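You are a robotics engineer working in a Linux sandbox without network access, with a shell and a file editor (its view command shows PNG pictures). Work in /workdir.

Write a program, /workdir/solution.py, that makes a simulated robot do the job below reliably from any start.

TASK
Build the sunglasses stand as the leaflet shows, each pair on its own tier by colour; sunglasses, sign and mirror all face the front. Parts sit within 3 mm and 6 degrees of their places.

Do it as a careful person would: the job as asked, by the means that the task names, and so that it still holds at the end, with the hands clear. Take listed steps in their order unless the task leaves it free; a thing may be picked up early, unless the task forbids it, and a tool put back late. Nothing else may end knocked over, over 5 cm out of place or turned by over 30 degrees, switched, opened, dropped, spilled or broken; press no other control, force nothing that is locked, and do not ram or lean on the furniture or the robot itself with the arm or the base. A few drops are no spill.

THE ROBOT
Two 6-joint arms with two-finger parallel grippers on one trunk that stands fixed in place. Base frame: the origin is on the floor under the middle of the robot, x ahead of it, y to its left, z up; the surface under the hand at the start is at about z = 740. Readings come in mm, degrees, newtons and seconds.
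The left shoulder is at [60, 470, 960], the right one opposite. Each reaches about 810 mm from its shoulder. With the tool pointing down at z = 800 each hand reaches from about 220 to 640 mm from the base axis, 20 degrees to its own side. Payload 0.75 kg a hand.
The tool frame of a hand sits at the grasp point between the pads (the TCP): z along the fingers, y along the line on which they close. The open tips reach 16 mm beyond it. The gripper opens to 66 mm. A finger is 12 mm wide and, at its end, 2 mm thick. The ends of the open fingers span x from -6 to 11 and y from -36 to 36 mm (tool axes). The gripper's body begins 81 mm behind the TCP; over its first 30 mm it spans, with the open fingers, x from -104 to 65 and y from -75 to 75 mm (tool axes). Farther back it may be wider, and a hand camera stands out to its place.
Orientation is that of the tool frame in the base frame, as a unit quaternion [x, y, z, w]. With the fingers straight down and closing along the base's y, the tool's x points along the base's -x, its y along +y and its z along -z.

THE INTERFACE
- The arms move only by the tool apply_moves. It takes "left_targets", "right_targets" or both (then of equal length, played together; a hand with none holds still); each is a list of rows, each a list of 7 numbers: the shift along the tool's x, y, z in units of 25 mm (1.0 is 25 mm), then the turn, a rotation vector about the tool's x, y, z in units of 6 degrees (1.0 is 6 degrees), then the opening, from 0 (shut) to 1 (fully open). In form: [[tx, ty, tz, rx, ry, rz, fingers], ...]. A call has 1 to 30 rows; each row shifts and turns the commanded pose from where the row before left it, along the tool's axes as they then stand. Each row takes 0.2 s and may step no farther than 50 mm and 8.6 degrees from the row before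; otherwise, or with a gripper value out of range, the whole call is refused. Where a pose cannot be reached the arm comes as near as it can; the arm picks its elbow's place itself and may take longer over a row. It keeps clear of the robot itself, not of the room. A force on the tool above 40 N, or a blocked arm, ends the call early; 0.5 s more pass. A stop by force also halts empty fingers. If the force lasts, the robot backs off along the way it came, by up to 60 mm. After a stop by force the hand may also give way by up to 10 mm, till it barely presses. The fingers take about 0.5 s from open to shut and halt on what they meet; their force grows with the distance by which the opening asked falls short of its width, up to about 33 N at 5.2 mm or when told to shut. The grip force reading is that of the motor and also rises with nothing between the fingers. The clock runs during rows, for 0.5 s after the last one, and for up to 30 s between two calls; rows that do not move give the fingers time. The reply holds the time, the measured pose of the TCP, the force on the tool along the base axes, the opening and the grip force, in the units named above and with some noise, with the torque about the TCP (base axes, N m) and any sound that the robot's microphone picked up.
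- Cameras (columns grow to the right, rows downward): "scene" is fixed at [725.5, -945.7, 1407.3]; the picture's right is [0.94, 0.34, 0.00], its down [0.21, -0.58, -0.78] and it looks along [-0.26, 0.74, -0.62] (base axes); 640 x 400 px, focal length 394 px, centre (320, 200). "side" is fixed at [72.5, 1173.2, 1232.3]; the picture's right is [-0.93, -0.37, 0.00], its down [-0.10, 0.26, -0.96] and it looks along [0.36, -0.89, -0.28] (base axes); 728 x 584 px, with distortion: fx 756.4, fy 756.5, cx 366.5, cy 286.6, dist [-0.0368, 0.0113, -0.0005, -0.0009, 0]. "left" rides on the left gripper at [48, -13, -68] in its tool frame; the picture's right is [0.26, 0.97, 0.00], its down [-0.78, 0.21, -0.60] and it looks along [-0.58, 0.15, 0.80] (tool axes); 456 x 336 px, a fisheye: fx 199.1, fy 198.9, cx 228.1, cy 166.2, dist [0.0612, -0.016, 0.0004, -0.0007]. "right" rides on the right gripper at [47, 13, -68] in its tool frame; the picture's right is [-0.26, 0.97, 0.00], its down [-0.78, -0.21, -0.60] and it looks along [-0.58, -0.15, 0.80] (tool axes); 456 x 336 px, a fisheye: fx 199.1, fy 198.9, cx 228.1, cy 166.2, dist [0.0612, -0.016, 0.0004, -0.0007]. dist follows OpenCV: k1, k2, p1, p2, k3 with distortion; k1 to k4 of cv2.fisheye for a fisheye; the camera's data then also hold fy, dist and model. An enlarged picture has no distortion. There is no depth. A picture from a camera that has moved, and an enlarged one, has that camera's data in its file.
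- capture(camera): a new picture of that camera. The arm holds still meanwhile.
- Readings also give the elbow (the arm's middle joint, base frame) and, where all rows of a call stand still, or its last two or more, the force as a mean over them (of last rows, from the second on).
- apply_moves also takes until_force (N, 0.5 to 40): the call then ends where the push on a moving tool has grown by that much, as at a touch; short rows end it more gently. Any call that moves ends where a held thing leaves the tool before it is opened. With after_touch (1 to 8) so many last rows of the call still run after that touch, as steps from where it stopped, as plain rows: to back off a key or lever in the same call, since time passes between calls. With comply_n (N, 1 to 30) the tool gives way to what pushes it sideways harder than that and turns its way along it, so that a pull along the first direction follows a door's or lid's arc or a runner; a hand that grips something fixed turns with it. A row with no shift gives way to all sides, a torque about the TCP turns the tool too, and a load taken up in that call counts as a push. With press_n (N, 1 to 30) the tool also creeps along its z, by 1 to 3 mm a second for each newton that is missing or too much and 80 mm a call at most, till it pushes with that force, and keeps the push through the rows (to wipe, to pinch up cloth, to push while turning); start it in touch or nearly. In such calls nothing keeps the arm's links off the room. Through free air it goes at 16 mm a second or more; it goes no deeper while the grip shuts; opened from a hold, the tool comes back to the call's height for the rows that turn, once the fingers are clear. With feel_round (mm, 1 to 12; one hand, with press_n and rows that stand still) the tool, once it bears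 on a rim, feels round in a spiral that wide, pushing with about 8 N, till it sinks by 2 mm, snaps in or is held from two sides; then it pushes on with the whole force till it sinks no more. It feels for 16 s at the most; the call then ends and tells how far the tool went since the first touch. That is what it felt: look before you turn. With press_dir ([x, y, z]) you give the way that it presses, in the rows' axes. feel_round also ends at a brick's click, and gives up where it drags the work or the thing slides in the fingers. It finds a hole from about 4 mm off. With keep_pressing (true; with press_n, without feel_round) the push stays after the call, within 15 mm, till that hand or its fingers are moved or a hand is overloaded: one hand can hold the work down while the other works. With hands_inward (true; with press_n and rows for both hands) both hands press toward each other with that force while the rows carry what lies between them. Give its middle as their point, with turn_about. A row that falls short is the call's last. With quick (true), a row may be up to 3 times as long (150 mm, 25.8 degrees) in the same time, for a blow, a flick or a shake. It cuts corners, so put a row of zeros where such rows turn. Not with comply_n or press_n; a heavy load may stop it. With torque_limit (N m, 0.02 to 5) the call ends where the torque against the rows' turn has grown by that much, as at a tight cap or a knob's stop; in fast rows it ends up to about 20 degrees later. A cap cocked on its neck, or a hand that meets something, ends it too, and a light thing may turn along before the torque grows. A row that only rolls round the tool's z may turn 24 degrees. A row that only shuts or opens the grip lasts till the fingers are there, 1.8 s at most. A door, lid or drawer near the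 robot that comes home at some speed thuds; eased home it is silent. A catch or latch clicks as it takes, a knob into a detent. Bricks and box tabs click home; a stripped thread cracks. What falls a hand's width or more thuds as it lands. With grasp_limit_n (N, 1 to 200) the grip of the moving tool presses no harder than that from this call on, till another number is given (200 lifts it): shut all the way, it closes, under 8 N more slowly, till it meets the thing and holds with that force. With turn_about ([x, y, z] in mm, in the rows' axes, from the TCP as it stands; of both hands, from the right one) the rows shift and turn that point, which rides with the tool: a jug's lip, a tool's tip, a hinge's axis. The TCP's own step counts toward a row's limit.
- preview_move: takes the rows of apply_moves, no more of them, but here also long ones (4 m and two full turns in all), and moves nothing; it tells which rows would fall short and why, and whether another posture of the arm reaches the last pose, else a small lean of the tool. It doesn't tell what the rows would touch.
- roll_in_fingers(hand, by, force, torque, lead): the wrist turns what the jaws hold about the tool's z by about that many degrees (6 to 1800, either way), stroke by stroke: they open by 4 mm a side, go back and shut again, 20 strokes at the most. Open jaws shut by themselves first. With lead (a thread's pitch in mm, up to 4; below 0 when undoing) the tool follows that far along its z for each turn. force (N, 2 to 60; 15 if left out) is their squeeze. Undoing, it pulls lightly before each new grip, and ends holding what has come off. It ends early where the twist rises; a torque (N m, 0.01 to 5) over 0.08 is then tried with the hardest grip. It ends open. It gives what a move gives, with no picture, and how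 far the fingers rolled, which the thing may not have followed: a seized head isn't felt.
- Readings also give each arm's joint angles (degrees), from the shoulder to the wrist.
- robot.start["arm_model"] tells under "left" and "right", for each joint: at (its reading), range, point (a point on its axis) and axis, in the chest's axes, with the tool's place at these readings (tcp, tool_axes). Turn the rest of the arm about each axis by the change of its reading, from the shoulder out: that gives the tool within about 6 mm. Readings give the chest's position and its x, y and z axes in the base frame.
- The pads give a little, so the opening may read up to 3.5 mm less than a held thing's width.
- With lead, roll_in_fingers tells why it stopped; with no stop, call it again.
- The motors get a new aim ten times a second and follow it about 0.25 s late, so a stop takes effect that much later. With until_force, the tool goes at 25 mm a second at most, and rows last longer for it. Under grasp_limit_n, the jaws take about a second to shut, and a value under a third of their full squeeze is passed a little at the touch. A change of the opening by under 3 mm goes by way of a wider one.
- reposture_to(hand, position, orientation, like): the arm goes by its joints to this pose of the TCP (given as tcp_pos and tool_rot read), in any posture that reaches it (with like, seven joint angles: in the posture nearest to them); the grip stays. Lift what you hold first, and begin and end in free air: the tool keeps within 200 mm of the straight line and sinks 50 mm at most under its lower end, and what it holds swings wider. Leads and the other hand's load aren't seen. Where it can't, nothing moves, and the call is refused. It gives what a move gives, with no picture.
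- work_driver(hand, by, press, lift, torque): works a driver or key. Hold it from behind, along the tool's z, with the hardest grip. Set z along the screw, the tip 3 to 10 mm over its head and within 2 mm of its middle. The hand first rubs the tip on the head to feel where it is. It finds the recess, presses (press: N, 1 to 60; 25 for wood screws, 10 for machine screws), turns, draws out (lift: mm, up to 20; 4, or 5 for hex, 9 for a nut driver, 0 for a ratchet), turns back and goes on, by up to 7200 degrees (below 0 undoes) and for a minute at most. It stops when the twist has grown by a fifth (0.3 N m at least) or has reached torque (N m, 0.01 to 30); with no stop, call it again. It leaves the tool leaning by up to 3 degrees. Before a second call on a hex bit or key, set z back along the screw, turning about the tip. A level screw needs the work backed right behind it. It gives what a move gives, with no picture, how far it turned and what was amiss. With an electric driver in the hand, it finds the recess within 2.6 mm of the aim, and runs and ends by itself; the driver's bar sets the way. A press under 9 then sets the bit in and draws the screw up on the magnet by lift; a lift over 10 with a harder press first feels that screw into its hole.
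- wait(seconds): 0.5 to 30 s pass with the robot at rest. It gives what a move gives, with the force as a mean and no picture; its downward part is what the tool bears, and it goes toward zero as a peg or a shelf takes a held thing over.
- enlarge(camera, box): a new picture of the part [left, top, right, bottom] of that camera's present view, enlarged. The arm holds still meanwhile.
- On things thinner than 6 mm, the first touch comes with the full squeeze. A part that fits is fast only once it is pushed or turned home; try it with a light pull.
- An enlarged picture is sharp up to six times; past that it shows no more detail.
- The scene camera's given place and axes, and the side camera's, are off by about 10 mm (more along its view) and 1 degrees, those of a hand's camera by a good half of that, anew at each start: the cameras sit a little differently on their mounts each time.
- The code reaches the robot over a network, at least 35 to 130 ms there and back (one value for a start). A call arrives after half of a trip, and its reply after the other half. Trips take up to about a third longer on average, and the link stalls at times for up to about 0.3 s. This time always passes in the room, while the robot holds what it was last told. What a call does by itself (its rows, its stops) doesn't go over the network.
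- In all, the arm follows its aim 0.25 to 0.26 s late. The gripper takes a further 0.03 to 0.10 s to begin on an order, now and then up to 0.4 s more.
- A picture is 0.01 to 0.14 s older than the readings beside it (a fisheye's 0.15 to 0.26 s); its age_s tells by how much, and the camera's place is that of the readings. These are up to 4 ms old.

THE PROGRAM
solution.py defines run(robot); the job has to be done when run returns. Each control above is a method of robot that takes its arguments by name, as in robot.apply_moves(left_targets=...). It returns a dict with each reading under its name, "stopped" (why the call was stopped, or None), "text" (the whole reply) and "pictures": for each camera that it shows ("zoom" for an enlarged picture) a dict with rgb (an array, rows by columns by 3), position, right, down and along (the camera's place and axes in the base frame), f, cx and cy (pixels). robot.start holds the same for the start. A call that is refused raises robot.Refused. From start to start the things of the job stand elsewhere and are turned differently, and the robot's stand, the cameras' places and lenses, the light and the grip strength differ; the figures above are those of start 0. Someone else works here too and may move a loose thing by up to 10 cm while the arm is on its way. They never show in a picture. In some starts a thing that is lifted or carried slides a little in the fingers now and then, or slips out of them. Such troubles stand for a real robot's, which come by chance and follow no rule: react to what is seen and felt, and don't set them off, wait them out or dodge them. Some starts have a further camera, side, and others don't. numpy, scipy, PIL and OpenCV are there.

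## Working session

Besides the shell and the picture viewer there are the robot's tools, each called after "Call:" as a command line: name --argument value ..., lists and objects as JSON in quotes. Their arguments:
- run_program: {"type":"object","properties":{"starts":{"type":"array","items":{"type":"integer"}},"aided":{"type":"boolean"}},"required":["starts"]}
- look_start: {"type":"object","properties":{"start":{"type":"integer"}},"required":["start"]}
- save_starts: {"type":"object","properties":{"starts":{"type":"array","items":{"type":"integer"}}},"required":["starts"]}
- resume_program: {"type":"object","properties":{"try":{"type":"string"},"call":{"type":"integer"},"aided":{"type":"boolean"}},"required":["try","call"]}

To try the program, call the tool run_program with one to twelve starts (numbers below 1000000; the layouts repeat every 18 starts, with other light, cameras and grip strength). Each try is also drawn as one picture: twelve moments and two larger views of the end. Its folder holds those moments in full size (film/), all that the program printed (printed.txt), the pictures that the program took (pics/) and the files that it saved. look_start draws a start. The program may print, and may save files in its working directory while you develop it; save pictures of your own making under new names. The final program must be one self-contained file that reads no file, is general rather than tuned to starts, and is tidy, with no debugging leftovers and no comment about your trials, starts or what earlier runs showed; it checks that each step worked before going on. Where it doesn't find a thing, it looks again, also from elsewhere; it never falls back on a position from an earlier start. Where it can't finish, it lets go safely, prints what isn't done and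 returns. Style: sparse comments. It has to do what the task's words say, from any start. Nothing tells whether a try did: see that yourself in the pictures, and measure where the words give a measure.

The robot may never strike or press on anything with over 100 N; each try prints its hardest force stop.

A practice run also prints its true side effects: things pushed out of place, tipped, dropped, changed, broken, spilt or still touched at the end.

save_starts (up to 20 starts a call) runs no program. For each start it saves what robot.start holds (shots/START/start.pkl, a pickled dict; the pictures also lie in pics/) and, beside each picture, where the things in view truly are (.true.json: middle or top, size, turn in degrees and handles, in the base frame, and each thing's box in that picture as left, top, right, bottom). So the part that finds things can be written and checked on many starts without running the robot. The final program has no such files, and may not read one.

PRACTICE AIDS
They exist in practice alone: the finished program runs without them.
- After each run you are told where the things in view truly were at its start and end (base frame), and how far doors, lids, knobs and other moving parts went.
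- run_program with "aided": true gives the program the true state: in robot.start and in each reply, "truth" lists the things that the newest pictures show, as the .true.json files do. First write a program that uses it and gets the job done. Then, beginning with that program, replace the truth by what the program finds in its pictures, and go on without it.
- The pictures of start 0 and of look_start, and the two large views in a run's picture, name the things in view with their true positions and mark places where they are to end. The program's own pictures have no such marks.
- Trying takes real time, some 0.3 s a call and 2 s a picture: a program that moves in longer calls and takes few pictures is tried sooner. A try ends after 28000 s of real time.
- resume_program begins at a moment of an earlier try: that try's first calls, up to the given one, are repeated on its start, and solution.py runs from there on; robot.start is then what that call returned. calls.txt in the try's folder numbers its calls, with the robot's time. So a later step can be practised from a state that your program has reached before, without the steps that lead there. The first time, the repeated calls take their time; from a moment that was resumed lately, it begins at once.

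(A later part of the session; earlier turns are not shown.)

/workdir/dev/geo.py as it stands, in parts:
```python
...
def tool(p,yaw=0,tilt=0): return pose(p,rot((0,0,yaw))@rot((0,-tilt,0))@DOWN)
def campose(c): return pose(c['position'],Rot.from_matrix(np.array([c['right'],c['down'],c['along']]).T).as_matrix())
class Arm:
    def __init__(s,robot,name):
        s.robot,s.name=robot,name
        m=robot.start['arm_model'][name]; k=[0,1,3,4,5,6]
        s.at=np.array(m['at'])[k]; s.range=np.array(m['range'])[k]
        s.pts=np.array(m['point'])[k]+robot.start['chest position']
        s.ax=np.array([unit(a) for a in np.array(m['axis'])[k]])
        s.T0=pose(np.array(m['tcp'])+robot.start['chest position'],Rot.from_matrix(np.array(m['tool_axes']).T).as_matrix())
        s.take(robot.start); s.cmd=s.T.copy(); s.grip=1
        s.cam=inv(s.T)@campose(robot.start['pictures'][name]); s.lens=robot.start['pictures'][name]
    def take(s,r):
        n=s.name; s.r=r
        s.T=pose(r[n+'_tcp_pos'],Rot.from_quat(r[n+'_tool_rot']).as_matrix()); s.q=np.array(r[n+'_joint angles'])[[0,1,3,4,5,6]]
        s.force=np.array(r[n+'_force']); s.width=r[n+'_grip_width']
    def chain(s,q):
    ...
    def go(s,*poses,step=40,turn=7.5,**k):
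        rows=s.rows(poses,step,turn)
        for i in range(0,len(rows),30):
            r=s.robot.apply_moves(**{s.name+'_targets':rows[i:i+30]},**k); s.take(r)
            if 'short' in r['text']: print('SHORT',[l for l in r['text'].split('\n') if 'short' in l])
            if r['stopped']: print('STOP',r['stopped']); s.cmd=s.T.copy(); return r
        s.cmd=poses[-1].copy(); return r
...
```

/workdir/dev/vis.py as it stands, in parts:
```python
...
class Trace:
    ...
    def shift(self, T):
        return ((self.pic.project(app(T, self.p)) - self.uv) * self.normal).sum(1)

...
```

View /workdir/v/z.png

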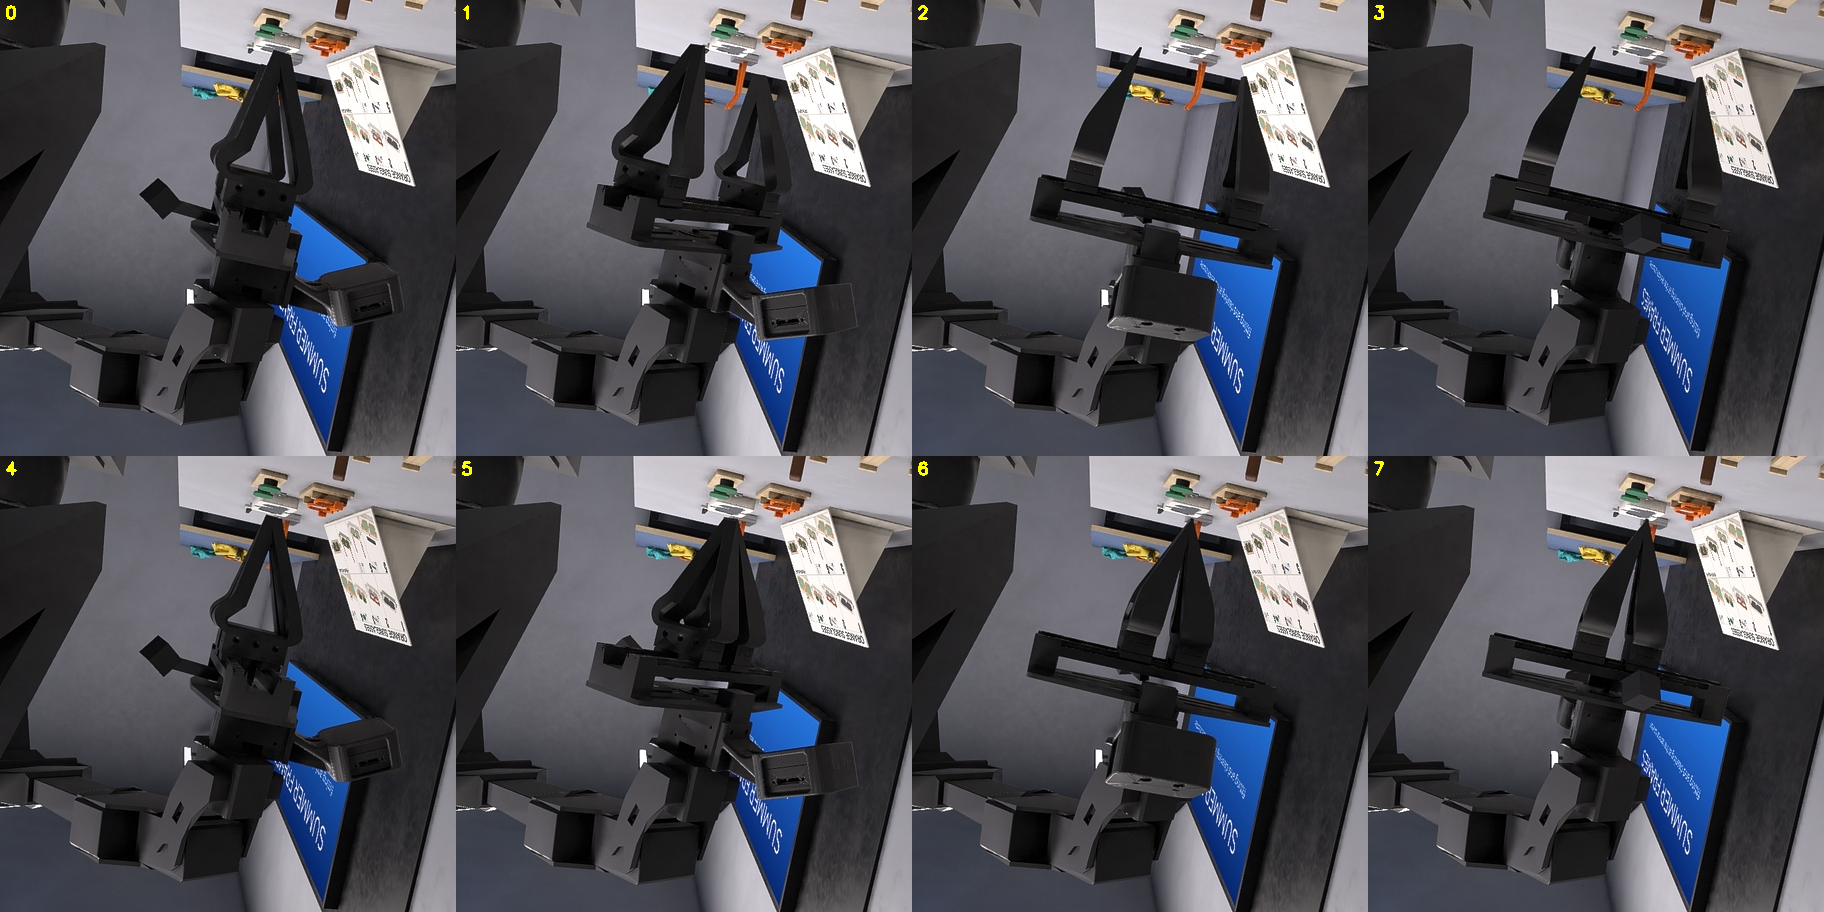

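```bash
mkdir -p /workdir/src && cd /workdir/src && cat > a_geo.py <<'E'
"""Builds the sunglasses stand with two arms, guided by the hand cameras."""
import itertools

import cv2
import numpy as np
from numpy.linalg import norm
from scipy.spatial.transform import Rotation

cv2.setNumThreads(1)
RNG = np.random.default_rng(0)
X, Y, Z = np.eye(3)
TABLE = 740.0


class Trouble(Exception):
    """A step that did not work."""


# ---------------------------------------------------------------- geometry (mm and degrees)

def unit(v):
    return np.asarray(v, float) / (norm(v, axis=-1, keepdims=True) + 1e-12)


def rot(v):
    return cv2.Rodrigues(np.radians(np.asarray(v, float)))[0]


def rotvec(R):
    return np.degrees(Rotation.from_matrix(R[..., :3, :3]).as_rotvec())


def spin(axis, angle):
    """Turns about the x, y or z axis (0, 1, 2), one for each angle."""
    a, i, j = np.radians(angle), (axis + 1) % 3, (axis + 2) % 3
    R = np.zeros(np.shape(a) + (3, 3))
    R[..., axis, axis] = 1
    R[..., i, i] = R[..., j, j] = np.cos(a)
    R[..., j, i] = np.sin(a)
    R[..., i, j] = -R[..., j, i]
    return R


def pose(p=(0, 0, 0), R=np.eye(3)):
    T = np.zeros(np.broadcast_shapes(np.shape(p)[:-1], np.shape(R)[:-2]) + (4, 4))
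    T[..., :3, :3], T[..., :3, 3], T[..., 3, 3] = R, p, 1
    return T


def flat(x, y, z, yaw=0):
    return pose((x, y, z), spin(2, yaw))


def inv(T):
    R = np.swapaxes(T[..., :3, :3], -1, -2)
    return pose(-(R @ T[..., :3, 3:])[..., 0], R)


def app(T, points):
    if T.ndim == 2:
        return np.asarray(points, float) @ T[:3, :3].T + T[:3, 3]
    return points @ np.swapaxes(T[..., :3, :3], -1, -2) + T[..., None, :3, 3]


def raised(T, height):
    return pose(np.multiply.outer(height, Z)) @ T


def nudge(x):
    return pose(x[:3], rot(x[3:]))


def twist(T):
    return np.r_[T[:3, 3], rotvec(T)]


def adjoint(T):
    """Carries small motions from the frame T to the frame that T is given in."""
    R = T[:3, :3]
    return np.block([[R, np.radians(np.cross(T[:3, 3], R.T).T)], [np.zeros((3, 3)), R]])


def heading(v):
    return np.degrees(np.arctan2(v[..., 1], v[..., 0]))


def ramp(x, a, b):
    return np.clip((x - a) / (b - a), 0, 1)


def lattice(*axes):
    return np.array(list(itertools.product(*axes)), float)
E
cat > b_shape.py <<'E'
from a_geo import *  #D

# ---------------------------------------------------------------- shapes

OAK, WALNUT, BLACK, YELLOW, TEAL, PINK, RED, WHITE, ANY = range(9)
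FIX, COUNTS = [], []  #D


def moved(solids, T):
    normals = solids[..., :3] @ T[:3, :3].T
    return np.dstack([normals, solids[..., 3] + normals @ T[:3, 3]])


class Shape:
    """A thing as edge samples, to be fitted to pictures, and as boxes, which hide and obstruct.
    A sample holds its point, direction, two face normals, rounding, tint and weight (below 0 for a hole's rim)."""

    def __init__(self):
        self.edges, self.frames, self.halves, self.slack = [], [], [], []

    def line(self, a, b, n1, n2, radius, tint, weight=1.0, gap=2.0):
        a, b = np.array(a, float), np.array(b, float)
        n = max(1, round(norm(b - a) / gap))
        n = FIX.pop(0) if FIX else n  #D
        COUNTS.append(n)  #D
        for t in (np.arange(n) + 0.5) / n:
            self.edges.append([*(a + t * (b - a)), *unit(b - a), *n1, *n2, radius, tint, weight])
        return self

    def box(self, frame, size, slack=0.3):
        self.frames.append(frame)
        self.halves.append(np.array(size) / 2)
        self.slack.append(np.ones(3) * slack)
        return self

    def block(self, x, y, z0, z1, sx, sy, corner, bevel, tint):
        self.box(pose((x, y, (z0 + z1) / 2)), (sx, sy, z1 - z0), 0.25 + 0.3 * np.array([corner, corner, bevel]))
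        centre, end = np.array([x, y, 0.0]), max(corner, bevel) + 0.5
        for n, t, depth, width in ((X, Y, sx, sy), (-X, Y, sx, sy), (Y, X, sy, sx), (-Y, X, sy, sx)):
            for z, up in ((z1 - bevel, Z), (z0 + bevel, -Z)):
                mid = centre + n * (depth / 2 - bevel) + Z * z
                self.line(mid - t * (width / 2 - end), mid + t * (width / 2 - end), n, up, bevel, tint)
        for i, j in itertools.product((1, -1), repeat=2):
            foot = centre + [i * (sx / 2 - corner), j * (sy / 2 - corner), 0]
            self.line(foot + Z * (z0 + bevel + 0.5), foot + Z * (z1 - bevel - 0.5), i * X, j * Y, corner, tint)
        return self

    def hole(self, x, y, z, sx, sy, tint):
        for n, t, depth, width in ((X, Y, sx, sy), (-X, Y, sx, sy), (Y, X, sy, sx), (-Y, X, sy, sx)):
            mid = np.array([x, y, z]) + n * depth / 2
            self.line(mid - t * (width / 2 - 0.5), mid + t * (width / 2 - 0.5), Z, -n, 0, tint, -1.0, 1.2)
        return self

    def loop(self, points, normals, face, radius, tint, weight=1.0):
        """A closed curved edge between the faces with these normals and one flat face."""
        along = unit(np.roll(points, -1, 0) - np.roll(points, 1, 0))
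        self.edges += [[*p, *t, *n, *face, radius, tint, weight] for p, t, n in zip(points, along, normals)]
        return self

    def add(self, other, T):
        E = np.array(other.edges)
        self.edges += list(np.c_[app(T, E[:, :3]), (E[:, 3:12].reshape(-1, 3) @ T[:3, :3].T).reshape(-1, 9), E[:, 12:]])
        self.frames += [T @ frame for frame in other.frames]
        self.halves += other.halves
        self.slack += other.slack
        return self

    def solids(self, grow):
        normals = np.r_[np.eye(3), -np.eye(3)]
        return np.concatenate([moved(np.c_[normals, np.tile(half, 2)][None], frame)
                               for frame, half in zip(self.frames, self.halves + grow)])

    def holds(self, points):
        return (abs(app(inv(self.frames), points)) < self.halves[:, None]).all(2).any(0)

    def done(self, prune=True):
        E, self.frames, self.halves = np.array(self.edges), np.array(self.frames), np.array(self.halves)
        if prune:
            corner = E[:, :3] + (E[:, 6:9] + E[:, 9:12]) * E[:, 12:13]
            a, b = (self.holds(corner + s * 0.6 * (E[:, 6:9] - E[:, 9:12])) for s in (1, -1))
            buried = self.holds(corner + 0.6 * (E[:, 6:9] + E[:, 9:12]))
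            foot = buried & b & ~a & (E[:, 11] < -0.99)
            E[foot, :3], E[foot, 9:12], E[foot, 12], E[foot, 14] = corner[foot], Z, 0, 0.3
            self.keep = foot | ~(a | b | buried) | (E[:, 14] < 0)  #D
            E = E[foot | ~(a | b | buried) | (E[:, 14] < 0)]
        self.edges, self.core, self.screen = E, self.solids(-np.array(self.slack)), self.solids(0.7)
        self.corners = np.vstack([app(F, h * lattice(*[(-1, 1)] * 3)) for F, h in zip(self.frames, self.halves)])
        self.low, self.high = self.corners.min(0), self.corners.max(0)
        self.centre, self.radius = (self.low + self.high) / 2, norm(self.high - self.low) / 2
        return self


def oval(a, b, power, n):
    """Evenly spaced points and outward normals of a superellipse in the x-z plane."""
    t = np.linspace(0, 2 * np.pi, 721)
    p = np.c_[np.cos(t), 0 * t, np.sin(t)]
    p /= ((abs(p[:, :1] / a) ** power + abs(p[:, 2:] / b) ** power) ** (1 / power))
    way = np.r_[0, np.cumsum(norm(np.diff(p, axis=0), axis=1))]
    p = np.c_[[np.interp(np.arange(n) / n * way[-1], way, v) for v in p.T]].T
    return p, unit(np.sign(p) * abs(p / [a, 1, b]) ** (power - 1) / [a, 1, b])
E
cat > d_vision.py <<'E'
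from b_shape import *  #D

# ---------------------------------------------------------------- pictures

class Picture:
    """A picture with its lens and its maps of colour, balanced on the grey table."""

    def __init__(self, shot, white=None):
        self.rgb = shot["rgb"]
        self.size = np.array(self.rgb.shape[1::-1])
        self.f, self.c = np.array([shot["f"], shot.get("fy", shot["f"])]), np.array([shot["cx"], shot["cy"]]) - 0.5
        self.dist = shot["dist"] if shot.get("model") == "fisheye" else None
        smooth = cv2.GaussianBlur(self.rgb.astype(np.float32), (0, 0), 0.7)
        log = np.log(smooth + 12)
        light, a, b = log.mean(2), log[..., 0] - log[..., 1], log[..., 1] - log[..., 2]
        if white is None:
            grey = (np.hypot(a, b) < 0.2) & (light > 4.4) & (light < 5.5)
            white = [float(np.median(v[grey])) for v in (light, a, b)] if grey.any() else [5.0, 0.0, 0.0]
        self.white = white
        light, a, b = light - white[0], a - white[1], b - white[2]
        R, G, B = np.moveaxis(smooth * np.exp([-white[1], 0, white[2]]).astype(np.float32), 2, 0)
        self.colour = np.dstack([(R + G + B) / 3, 2.0 * (R - G), 1.6 * (G - B)])
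        warm = ramp(a + b, 0.13, 0.26) * ramp(b, 0.0, 0.08) * ramp(b - a, 0.65, 0.4)
        reddish, plain = a / (abs(b) + 0.02), ramp(np.hypot(a, b), 0.22, 0.12)
        self.tints = np.array([
            warm * ramp(reddish, 1.05, 0.8),
            warm * ramp(reddish, 0.7, 0.95),
            plain * ramp(light, -0.15, -0.6),
            ramp(b - a, 0.35, 0.6) * ramp(b, 0.4, 0.6),
            ramp(a, -0.2, -0.45),
            ramp(a, 0.2, 0.35) * ramp(b, -0.05, -0.15) * ramp(a, 1.2, 0.9),
            ramp(a, 0.6, 0.9) * ramp(b, 0.25, 0.1),
            plain * ramp(light, -0.3, 0.1),
            np.ones_like(a)], np.float32)

    def project(self, p):
        if self.dist is None:
            return p[..., :2] / np.maximum(p[..., 2:], 1.0) * self.f + self.c
        r = np.maximum(np.hypot(p[..., 0], p[..., 1]), 1e-9)
        t = np.arctan2(r, p[..., 2])
        return p[..., :2] * (t * np.polyval([*self.dist[::-1], 1], t * t) / r)[..., None] * self.f + self.c

    def rays(self, uv):
        return np.c_[(uv - self.c) / self.f, np.ones(len(uv))]

    def inside(self, uv, margin=3):
        return ((uv > margin) & (uv < self.size - 1 - margin)).all(-1)


def sample(layer, uv):
    uv = uv.astype(np.float32)
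    return cv2.remap(layer, uv[..., 0], uv[..., 1], cv2.INTER_LINEAR, borderMode=cv2.BORDER_REPLICATE)


def hidden(points, solids):
    """Which points are cut off from the eye by convex solids, all in the camera's frame."""
    if not len(points) or not len(solids):
        return np.zeros(len(points), bool)
    planes = np.swapaxes(solids, 0, 1).astype(np.float32)
    slope = planes[..., :3] @ points.T.astype(np.float32) + 1e-12
    meet = planes[..., 3:] / slope
    return (np.where(slope < 0, meet, 0).max(0).clip(0) < np.where(slope > 0, meet, 1).min(0).clip(max=0.996)).any(0)


def outline(shape, eye):
    """Where a shape's edges show from the eye: points, their outer sides, which are contours, which show at all."""
    E = shape.edges
    ray, n1, n2 = unit(eye - E[:, :3]), E[:, 6:9], E[:, 9:12]
    f1, f2 = (ray * n1).sum(1), (ray * n2).sum(1)
    contour = (f1 > 0) != (f2 > 0)
    side = unit(np.cross(E[:, 3:6], ray))
    side *= np.where((side * (n1 + n2)).sum(1) < 0, -1, 1)[:, None]
    points = E[:, :3] + E[:, 12:13] * np.where(contour[:, None], side, (n1 + n2) * 0.707)
    crease = (np.minimum(f1, f2) > 0.08) & (E[:, 12] < 1.4)
    return points, side, contour, (contour & (abs(E[:, 14]) > 0.5)) | crease


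class Trace:
    """Edge evidence across the visible edges of a shape at the pose T in the camera's frame."""

    def __init__(self, pic, shape, T, screens, reach, most=500):
        points, side, contour, shows = outline(shape, inv(T)[:3, 3])
        cam = app(T, points)
        uv = pic.project(cam)
        rows = np.flatnonzero(shows & pic.inside(uv) & (cam[:, 2] > 15))
        stride = max(1, len(rows) // (2 * most))
        rows = rows[::stride]
        rows = rows[~hidden(cam[rows], np.concatenate([moved(shape.core, T), screens]))]
        self.share = stride * len(rows) / max(1, shows.sum())
        flow = np.stack([pic.project(cam[rows] + 0.1 * axis) - uv[rows] for axis in T[:3, :3].T], 2) * 10
        along = (flow @ shape.edges[rows, 3:6, None])[..., 0]
        keep = np.flatnonzero(norm(along, axis=1) > 0.25 * pic.f[0] / norm(cam[rows], axis=1))
        keep = keep[np.linspace(0, len(keep) - 1, min(most, len(keep))).astype(int)]
        rows, flow, along = rows[keep], flow[keep], unit(along[keep])
        self.n, self.uv, self.contour = len(rows), uv[rows], contour[rows]
        self.rows = rows  #D
        if not self.n:
            return
        tint, weight = shape.edges[rows, 13].astype(int), shape.edges[rows, 14]
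        normal = along[:, ::-1] * [1, -1]
        pull = (normal[:, None] @ flow)[:, 0]
        outward = np.where((pull * side[rows]).sum(1) < 0, -1, 1)[:, None]
        normal, pull = normal * outward, pull * outward
        self.normal = normal  #D
        self.slope = np.c_[pull, np.radians(np.cross(points[rows], pull))]
        self.weight = abs(weight) * np.where(self.contour | (weight < 0), 1, 0.5)

        steps = np.arange(-reach - 3, reach + 4)
        grid = self.uv[:, None] + steps[:, None] * normal[:, None]
        a, b, c = (sample(pic.colour, grid + k * along[:, None]) for k in (-1.5, 0, 1.5))
        mean = (a + b + c) / 3
        step = norm(mean[:, 4:-2] - mean[:, 2:-4], axis=2)
        contrast = np.maximum(step - 0.8 * norm(a - c, axis=2)[:, 3:-3], 0) / (mean[:, 3:-3, 0] + 25)
        dye = np.zeros(grid.shape[:2], np.float32)
        for k in np.unique(tint):
            dye[tint == k] = sample(pic.tints[k], grid[tint == k])
        inner, outer = np.maximum(dye[:, :-6], dye[:, 1:-5]), dye[:, 6:]
        rim = (self.contour & (weight > 0.5) & (tint != ANY))[:, None]
        suits = np.where(rim, inner * (1 - 0.45 * outer), np.maximum(inner, outer))
        strength = contrast / (contrast + 0.08) * (0.12 + 0.88 * suits) * pic.inside(grid[:, 3:-3], 1)
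        peak = (step[:, 1:-1] >= step[:, :-2]) & (step[:, 1:-1] > step[:, 2:])
        curve = np.minimum(step[:, :-2] - 2 * step[:, 1:-1] + step[:, 2:], -1e-6)
        spot, value = peak * (steps[4:-4] + 0.5 * (step[:, :-2] - step[:, 2:]) / curve), peak * strength[:, 1:-1]
        best = np.argsort(-value, axis=1)[:, :5]
        self.spot, self.value = np.take_along_axis(spot, best, 1), np.take_along_axis(value, best, 1)

    def match(self, shift, sigma):
        """Each sample's distance to its likeliest edge, and its weight."""
        gap = self.spot - shift[:, None]
        w = self.value ** 2 * np.exp(-0.5 * (gap / sigma) ** 2)
        total = w.sum(1)
        return (w * gap).sum(1) / (total + 1e-9), self.weight * total / (total + 0.08)

    def score(self, shift):
        near = self.value * np.exp(-0.5 * (self.spot - shift[:, None]) ** 2)
        return near.max(1) @ self.weight / self.weight.sum()


class Fit:
    """A shape's pose fitted to a picture's edges, from the guess T with covariance cov in the shape's frame."""

    def __init__(self, pic, shape, T, cov, screens):
        self.score, self.n, self.share, self.strain = 0.0, 0, 0.0, 0.0
        self.root = np.linalg.cholesky(cov)

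        def trace(v, reach, most):
            return Trace(pic, shape, T @ nudge(self.root @ v), screens, reach, most)

        v = np.zeros(6)
        first = trace(v, 2, 60)
        self.expected = first.share
        if first.n < 8:
            return
        reach = int(np.clip(2.5 * np.percentile(norm(first.slope @ self.root, axis=1), 75), 5, 70))
        ranked = []
        for start in [v] + (self.starts(trace(v, reach, 220), reach) if reach > 6 else []):
            tr = trace(start, 10, 220)
            if tr.n >= 8:
                end, score = self.settle(tr, start, (4, 3, 2, 2, 1.5, 1, 1) if reach > 6 else (2.5, 2, 1.5, 1, 1))
                ranked.append((score * min(1, tr.n / 30) - 0.004 * end @ end, end))
        v = max(ranked, key=lambda r: r[0])[1] if ranked else v
        for sigmas in ((2, 1.5, 1, 1), (1, 0.8, 0.8, 0.8)):
            tr = trace(v, 6, 500)
            if tr.n < 8:
                return
            v, score = self.settle(tr, v, sigmas)
        self.T, self.score, self.n, self.share, self.strain = T @ nudge(self.root @ v), score, tr.n, tr.share, norm(v)
        self.trace = tr  #D

    def starts(self, tr, reach):
        slope, blur, grid = tr.slope @ self.root, max(1.5, reach / 12), np.arange(-reach, reach + 1)
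        table = (tr.value[:, None] * np.exp(-0.5 * ((tr.spot[:, None] - grid[:, None]) / blur) ** 2)).max(2)
        table = np.pad(table * tr.weight[:, None], ((0, 0), (1, 1))).astype(np.float32)
        cloud = RNG.normal(size=(1500, 6)) * RNG.uniform(0.3, 1.3, (1500, 1))
        for jitter in (0.3, 0.12, 0):
            index = np.clip(np.rint(cloud @ slope.T).astype(int) + reach + 1, 0, 2 * reach + 2)
            cloud = cloud[np.argsort(0.004 * tr.n * (cloud ** 2).sum(1) - table[np.arange(tr.n), index].sum(1))]
            if jitter:
                cloud = np.repeat(cloud[:100], 15, 0)
                cloud += jitter * RNG.normal(size=cloud.shape) * (np.arange(1500) % 15 > 0)[:, None]
        starts = []
        for v in cloud[:300]:
            if len(starts) < 4 and all(norm(slope @ (v - s)) > 1.5 * blur * np.sqrt(tr.n) for s in starts):
                starts.append(v)
        return starts

    def settle(self, tr, v, sigmas):
        slope, d = tr.slope @ self.root, np.zeros(6)
        for sigma in sigmas:
            gap, w = tr.match(slope @ d, sigma)
            w = w * 0.2 / sigma ** 2
            d = d + np.linalg.solve((slope.T * w) @ slope + np.eye(6), (slope.T * w) @ gap - v - d)
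        gap, w = tr.match(slope @ d, sigmas[-1])
        weighted = tr.slope.T * w * 0.2 / sigmas[-1] ** 2
        self.info, self.pull = weighted @ tr.slope, weighted @ gap
        return v + d, tr.score(slope @ d)
E
cat > e_arm.py <<'E'
from d_vision import *  #D

# ---------------------------------------------------------------- arms

JOINTS = [0, 1, 3, 4, 5, 6]
OFFSET, FLEX, BASE, LOCAL, MOUNT = slice(0, 6), slice(6, 12), slice(12, 18), slice(18, 24), slice(24, 30)
CALIBRATION = 30
LOCAL_DOUBT = np.array([1.0, 1.0, 1.0, 0.17, 0.17, 0.17])
FRICTION = np.array([0.2, 0.7, 0.4, 0.25, 0.25, 0.2])
SAG = np.array([0, -0.19, 0, 0, 0, 0])
OPEN = 66.0


def camera_pose(shot):
    axes = np.array([shot["right"], shot["down"], shot["along"]]).T
    return pose(shot["position"], Rotation.from_matrix(axes).as_matrix())


def fingers(width, top=-14.0):
    """The two tapering fingers in the tool's frame."""
    shape, solids = Shape(), []
    for side in (-1, 1):
        tip = np.array([[-1.65, 0, 16], [8.35, 0, 16], [8.35, 1.67, 16], [-1.65, 1.67, 16]])
        root = np.array([[-12.2, 2.9, -14], [14.3, 2.9, -14], [14.3, 14.9, -14], [-12.2, 14.9, -14]])
        tip, root = ((ring + Y * width / 2) * [1, side, 1] for ring in (tip, tip + (root - tip) * (16 - top) / 30))
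        normals = side * unit(np.cross(root - tip, np.roll(tip, -1, 0) - tip))
        for i in range(4):
            shape.line(tip[i], root[i], normals[i - 1], normals[i], 0, BLACK, gap=0.7)
            shape.line(tip[i], tip[(i + 1) % 4], normals[i], Z, 0, BLACK, gap=0.7)
        solids.append(np.r_[np.c_[normals, (normals * tip).sum(1)], [[0, 0, 1, 16], [0, 0, -1, -top]]])
    shape.edges = np.array(shape.edges)
    shape.core, shape.screen = np.array(solids) - [0, 0, 0, 0.2], np.array(solids) + [0, 0, 0, 0.8]
    return shape


class Arm:
    """One arm: its kinematics, as read and as calibrated, and its moves."""

    def __init__(self, robot, name):
        self.robot, self.name, self.side = robot, name, 1 if name == "left" else -1
        model = robot.start["arm_model"][name]
        points, at = np.array(model["point"]), model["at"]
        upper = (points[3] - points[1]) @ spin(2, at[0]) @ spin(1, at[1])
        self.shoulder, self.limits = points[1] + robot.start["chest position"], np.array(model["range"])[JOINTS]
        self.crook = np.degrees(np.arctan2(upper[0], upper[2]))
        self.lengths = norm(upper), norm(points[5] - points[3]), norm(model["tcp"] - points[5])
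        self.cal, self.held, self.travel, self.opening = np.zeros(CALIBRATION), None, 0.0, OPEN
        self.q = np.array(robot.start[name + "_joint angles"])[JOINTS]
        self.read(robot.start)
        self.command, self.strain = self.q.copy(), np.zeros(6)
        self.lens = robot.start["pictures"][name]
        self.mount = inv(self.fk(self.q)) @ camera_pose(self.lens)
        self.white = Picture(self.lens).white

    def chain(self, q):
        """The tool's pose, and each joint's place and axis."""
        q = np.moveaxis(np.asarray(q, float), -1, 0)
        waist = spin(2, q[0])
        elbow = self.shoulder + self.lengths[0] * (waist @ spin(1, q[1] + self.crook))[..., 2]
        fore = waist @ spin(1, q[1] + q[2] - 90) @ spin(0, q[3])
        wrist = elbow + self.lengths[1] * fore[..., 0]
        R = fore @ spin(1, q[4] + 90) @ spin(2, q[5])
        shoulder = np.broadcast_to(self.shoulder, elbow.shape)
        axes = waist[..., 2], waist[..., 1], waist[..., 1], fore[..., 0], fore[..., 1], R[..., 2]
        places = shoulder, shoulder, elbow, wrist, wrist, wrist
        return pose(wrist + self.lengths[2] * R[..., 2], R), np.stack(places, -2), np.stack(axes, -2)

    def fk(self, q):
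        return self.chain(q)[0]

    def ik(self, T):
        a, b, c = self.lengths
        wrist = T[..., :3, 3] - c * T[..., :3, 2] - self.shoulder
        far = norm(wrist, axis=-1)
        rise = np.degrees(np.arccos(wrist[..., 2] / far))
        lean, bend = (np.degrees(np.arccos(np.clip(v, -1, 1))) for v in (
            (a * a + far * far - b * b) / (2 * a * far), (far * far - a * a - b * b) / (2 * a * b)))
        q = [heading(wrist), rise - lean - self.crook, bend + self.crook]
        R = np.swapaxes(spin(2, q[0]) @ spin(1, q[1] + q[2] - 90), -1, -2) @ T[..., :3, :3]
        wrist_angles = np.degrees([np.arctan2(R[..., 1, 2], -R[..., 2, 2]), np.arccos(np.clip(R[..., 0, 2], -1, 1)),
                                   np.arctan2(R[..., 0, 1], -R[..., 0, 0])])
        return np.stack([*q, *wrist_angles], -1)

    def weight(self, q):
        """The torque of the arm's own weight on each joint, in N m."""
        T, places, axes = self.chain(q)
        elbow, wrist, tcp = places[..., 2, :], places[..., 3, :], T[..., :3, 3]
        loads = ((7.8, 0.3 * self.shoulder + 0.7 * elbow, 1), (3.1, 0.65 * elbow + 0.35 * wrist, 2),
                 (4.0, 0.2 * elbow + 0.8 * wrist, 3), (7.6, 0.6 * wrist + 0.4 * tcp, 4))
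        return sum((np.cross(centre[..., None, :] - places, -load * Z) * axes).sum(-1) * (np.arange(6) <= joint)
                   for load, centre, joint in loads) / 1000

    def error(self, q):
        return self.cal[OFFSET] + self.cal[FLEX] * self.weight(q)

    def footing(self):
        return pose(self.shoulder) @ nudge(self.cal[BASE]) @ pose(-self.shoulder)

    def tool(self, q=None):
        """Where the tool truly is when the joints read q."""
        q = self.q if q is None else q
        return self.footing() @ self.fk(q + self.error(q)) @ nudge(self.cal[LOCAL])

    def joints(self, T):
        """What the joints read when the tool truly is at T."""
        q = self.ik(inv(self.footing()) @ T @ inv(nudge(self.cal[LOCAL])))
        return q - self.error(q - self.cal[OFFSET])

    def eye(self):
        return self.mount @ nudge(self.cal[MOUNT])

    def camera(self):
        return self.tool() @ self.eye()

    def sensitivity(self):
        """How the camera moves in the base frame with each number of the calibration."""
        T, places, axes = self.chain(self.q + self.error(self.q))
        turns = np.r_[np.radians(np.cross(places, axes)).T, axes.T]
        return np.c_[turns, turns * self.weight(self.q), adjoint(pose(self.shoulder)), adjoint(T),
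                     adjoint(T @ self.mount)]

    def ease(self, q):
        """How far, in degrees, a posture is from the joints' ends, a stretched elbow and a straight wrist."""
        low = np.maximum(self.limits[:, 0], [-100, -90, self.crook + 18, -125, 14, -180])
        return np.minimum(q - low, np.minimum(self.limits[:, 1], [100, 90, 168, 125, 124, 180]) - q).min(-1)

    def note(self, T):
        q = self.ik(T)
        self.travel += norm((q - self.q) * [1, 1, 1, 0.7, 0.7, 0.4])
        self.q = q

    def read(self, reply):
        self.note(pose(reply[self.name + "_tcp_pos"], Rotation.from_quat(reply[self.name + "_tool_rot"]).as_matrix()))
        self.width, self.force = reply[self.name + "_grip_width"], np.array(reply[self.name + "_force"])

    def play(self, commands, pace=1.0, rest=1, **options):
        """Sends the command through these joint angles; tells why it was stopped, if it was."""
        rows, here, q = [], self.fk(self.command), self.command
        for goal in commands:
            way = self.fk(np.linspace(q, goal, 9))
            steps = inv(way[:-1]) @ way[1:]
            size = 8 * max(norm(steps[:, :3, 3], axis=1).max() / 44, norm(rotvec(steps), axis=1).max() / 7.6)
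            for T in self.fk(np.linspace(q, goal, int(size / pace) + 2)[1:]):
                rows.append([*(twist(inv(here) @ T) / [25, 25, 25, 6, 6, 6]), self.opening / OPEN])
                here = T
            q = goal
        rows += [[0, 0, 0, 0, 0, 0, self.opening / OPEN]] * rest
        for i in range(0, len(rows), 30):
            targets = {self.name + "_targets": np.array(rows[i:i + 30]).tolist()}
            reply = self.robot.apply_moves(**targets, **options)
            self.read(reply)
            if reply["stopped"] or "short" in reply["text"]:
                print("STOP", reply["stopped"], [s for s in reply["text"].split("\n") if "short" in s])  #D
            if reply["stopped"]:
                self.command = self.q + SAG * self.weight(self.q)
                return reply["stopped"]
        self.command = q
        return None

    def zoom(self, points, margin=0.04):
        """An enlarged picture that shows these points of the base frame."""
        cam = app(inv(self.camera()), points)
        xy = np.clip(cam[:, :2] / np.maximum(cam[:, 2:], 1), [-1.3, -1.05], [1.3, 1.0])
        low, high = xy.min(0) - margin, xy.max(0) + margin
        rim = lattice(*np.linspace(low, high, 5).T)
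        lens = self.lens
        K = np.array([[lens["f"], 0, lens["cx"]], [0, lens["fy"], lens["cy"]], [0, 0, 1]])
        uv = cv2.fisheye.distortPoints(rim[None], K, np.array(lens["dist"]))[0].reshape(5, 5, 2)
        box = [uv[0, :, 0].max(), uv[:, 0, 1].max(), uv[-1, :, 0].min(), uv[:, -1, 1].min()]
        return self.enlarge(box)

    def enlarge(self, box):
        size = np.array(self.lens["rgb"].shape[1::-1])
        low = np.clip(box[:2], 0, size - 60)
        box = np.r_[low, np.clip(box[2:], low + 60, size)]
        shot = self.robot.enlarge(camera=self.name, box=[int(v) for v in box])["pictures"]["zoom"]
        self.note(camera_pose(shot) @ inv(self.mount))
        return Picture(shot, self.white)
E
cd /workdir/src; cat > /tmp/t.py <<'E'
import sys; sys.path.insert(0,'/workdir/src')
from e_arm import *
import pickle
np.set_printoptions(precision=2,suppress=True,linewidth=170)
for st in (0,18,36):
  D=pickle.load(open(f'/workdir/runs/006_start{st}/log.pkl','rb'))
  for nm in('right','left'):
    a=Arm(type('r',(),dict(start=D['start'])),nm)
    L=[l for l in D['log'] if l['arm']==nm]
    q=np.array([l['q'] for l in L]);T=np.array([l['T'] for l in L]);C=np.array([l['cmd'] for l in L])
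    qi=a.ik(T); print(nm,a.lengths,a.crook,'ik-q',abs(qi-q).max(0),abs(a.fk(qi)-T).max())
    e=a.ik(C)-qi; tq=a.weight(qi); s=np.sign(np.diff(qi,axis=0,prepend=qi[:1])); ok=abs(np.diff(qi,axis=0,prepend=qi[:1]))>2
    for j in range(6):
        A=np.c_[np.ones(len(L)),tq[:,j],s[:,j]][ok[:,j]]; x=np.linalg.lstsq(A,e[ok[:,j],j],rcond=None)[0]; print('  ',j,x,(A@x-e[ok[:,j],j]).std().round(2),end=';')
    print()
print(fingers(20).screen[0])
E
OMP_NUM_THREADS=1 python /tmp/t.py
```

```text
right (np.float64(305.8844716555583), np.float64(299.9498124686862), np.float64(199.71825154451957)) 11.229904098420036 ik-q [0.1  0.09 0.2  0.38 0.2  0.3 ] 4.547473508864641e-13
   0 [-0.09  0.    0.02] 0.16;   1 [ 0.79 -0.2   0.68] 0.38;   2 [ 0.55 -0.08  0.2 ] 0.39;   3 [0.18 0.2  0.14] 0.38;   4 [-0.29  0.53  0.13] 0.26;   5 [-0.04  0.    0.17] 0.27;
left (np.float64(305.8432768592437), np.float64(300.0562947181745), np.float64(199.73565029808773)) -83.46011822955404 ik-q [160.22  94.77  94.78 263.47   0.19 334.06] 3.410605131648481e-13
   0 [-0.04  0.   -0.02] 0.16;   1 [ 1.55 -0.14  0.53] 0.44;   2 [ 1.12 -0.53  0.21] 0.45;   3 [0.39 0.96 0.07] 0.34;   4 [0.21 0.44 0.11] 0.42;   5 [ 0.03  0.   -0.02] 0.45;
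right (np.float64(305.8542299854622), np.float64(299.9610808088276), np.float64(199.71106629328278)) 11.222214072706318 ik-q [0.12 0.13 0.23 0.16 0.24 0.2 ] 4.547473508864641e-13
   0 [-0.03  0.   -0.  ] 0.16;   1 [ 0.62 -0.19  0.7 ] 0.29;   2 [-0.06  0.11  0.11] 0.53;   3 [0.   0.31 0.14] 0.36;   4 [-0.26 -0.16  0.04] 0.37;   5 [-0.01  0.    0.19] 0.29;
left (np.float64(305.83140780501924), np.float64(299.9954999662495), np.float64(199.73407320735237)) -62.9928229923662 ik-q [139.58  74.37  74.54  69.82   0.2  231.84] 4.547473508864641e-13
   0 [-0.03  0.   -0.  ] 0.16;   1 [ 0.9  -0.1   0.84] 0.34;   2 [ 0.66 -0.35  0.56] 0.55;   3 [0.15 0.45 0.19] 0.32;   4 [ 0.28 -0.68  0.2 ] 0.34;   5 [-0.08  0.    0.23] 0.28;
right (np.float64(305.87660910896733), np.float64(299.9511126833837), np.float64(199.71835168556743)) 11.233268017896293 ik-q [0.17 0.16 0.21 0.14 0.25 0.26] 4.547473508864641e-13
   0 [ 0.01  0.   -0.06] 0.22;   1 [ 0.94 -0.19  0.73] 0.24;   2 [ 0.48 -0.17  0.24] 0.43;   3 [0.06 0.27 0.12] 0.46;   4 [-0.02  0.32  0.21] 0.28;   5 [-0.02  0.    0.1 ] 0.38;
left (np.float64(305.8707733667929), np.float64(299.95908054266334), np.float64(199.73156986315408)) -87.17213825562503 ik-q [139.8   98.44  98.45  70.38   0.24 231.1 ] 4.547473508864641e-13
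   0 [-0.05  0.    0.04] 0.19;   1 [0.13 0.   0.58] 0.26;   2 [ 4.6  -1.48  0.16] 0.4;   3 [0.33 1.81 0.22] 0.27;   4 [0.28 0.51 0.15] 0.29;   5 [-0.05  0.    0.2 ] 0.29;
[[  0.     1.    -0.1  -10.69]
 [  0.98   0.     0.19  12.1 ]
 [  0.    -0.91   0.4   17.93]
 [ -0.94   0.     0.33   7.66]
 [  0.     0.     1.    16.8 ]
 [  0.     0.    -1.    14.8 ]]
```

```bash
cd /workdir/src; python - <<'E'
import pickle
S=pickle.load(open('../shots/0/start.pkl','rb'))
for k,v in S['arm_model']['left'].items(): print(k,v)
E
python - <<'E'
import re
s=open('/workdir/src/e_arm.py').read()
s=s.replace('''spin(2, at[0]) @ spin(1, at[1])''','''spin(2, heading(points[5] - points[1])) @ spin(1, at[1])''')
s=s.replace('''        self.q = np.array(robot.start[name + "_joint angles"])[JOINTS]
        self.read(robot.start)
''','''        self.q = np.zeros(6)
        self.read(robot.start)
''')
open('/workdir/src/e_arm.py','w').write(s)
E
sed -i 's/abs(qi-q).max(0)/abs(abs(qi)-abs(q)).max(0)/' /tmp/t.py; OMP_NUM_THREADS=1 python /tmp/t.py | grep -A1 left
```

```text
at [58.29, 47.3, 0.0, 35.25, 0.03, 98.54, 57.89]
range [[-175.0, 175.0], [-104.0, 70.0], [0.0, 0.0], [2.0, 178.0], [-175.0, 175.0], [-105.0, 126.0], [-175.0, 175.0]]
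point [[60.0, 470.0, -48.0], [60.0, 470.0, 0.0], [60.0, 470.0, 0.0], [197.1, 248.1, 159.7], [301.3, 79.4, 185.6], [353.5, -5.0, 198.6], [352.4, -3.3, 93.9]]
axis [[0.0, 0.0, -1.0], [0.8507, 0.5256, 0.0], [0.0, 0.0, 0.0], [0.8507, 0.5256, 0.0], [-0.5212, 0.8435, -0.1297], [0.8507, 0.5256, -0.0005], [0.0104, -0.016, 0.9998]]
slides [False, False, False, False, False, False, False]
tcp [351.5, -1.8, -1.1]
tool_axes [[-0.9999, 0.0061, 0.0097], [0.0063, 0.9999, 0.0159], [-0.0096, 0.016, -0.9998]]
left (np.float64(305.84327685924364), np.float64(300.0562947181745), np.float64(199.73565029808773)) 11.222556009655838 ik-q [0.22 0.16 0.24 0.3  0.19 0.29] 3.410605131648481e-13
   0 [-0.04  0.   -0.02] 0.16;   1 [ 1.55 -0.14  0.53] 0.44;   2 [ 1.12 -0.53  0.21] 0.45;   3 [0.39 0.96 0.07] 0.34;   4 [0.21 0.44 0.11] 0.42;   5 [ 0.03  0.   -0.02] 0.45;
--
left (np.float64(305.83140780501924), np.float64(299.9954999662495), np.float64(199.73407320735237)) 11.22297458350991 ik-q [0.09 0.16 0.33 0.15 0.2  0.18] 4.547473508864641e-13
   0 [-0.03  0.   -0.  ] 0.16;   1 [ 0.9  -0.1   0.84] 0.34;   2 [ 0.66 -0.35  0.56] 0.55;   3 [0.15 0.45 0.19] 0.32;   4 [ 0.28 -0.68  0.2 ] 0.34;   5 [-0.08  0.    0.23] 0.28;
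--
left (np.float64(305.870773366793), np.float64(299.95908054266334), np.float64(199.73156986315408)) 11.225735375109274 ik-q [0.12 0.23 0.42 0.25 0.24 0.34] 4.547473508864641e-13
   0 [-0.05  0.    0.04] 0.19;   1 [0.13 0.   0.58] 0.26;   2 [ 4.6  -1.48  0.16] 0.4;   3 [0.33 1.81 0.22] 0.27;   4 [0.28 0.51 0.15] 0.29;   5 [-0.05  0.    0.2 ] 0.29;
```

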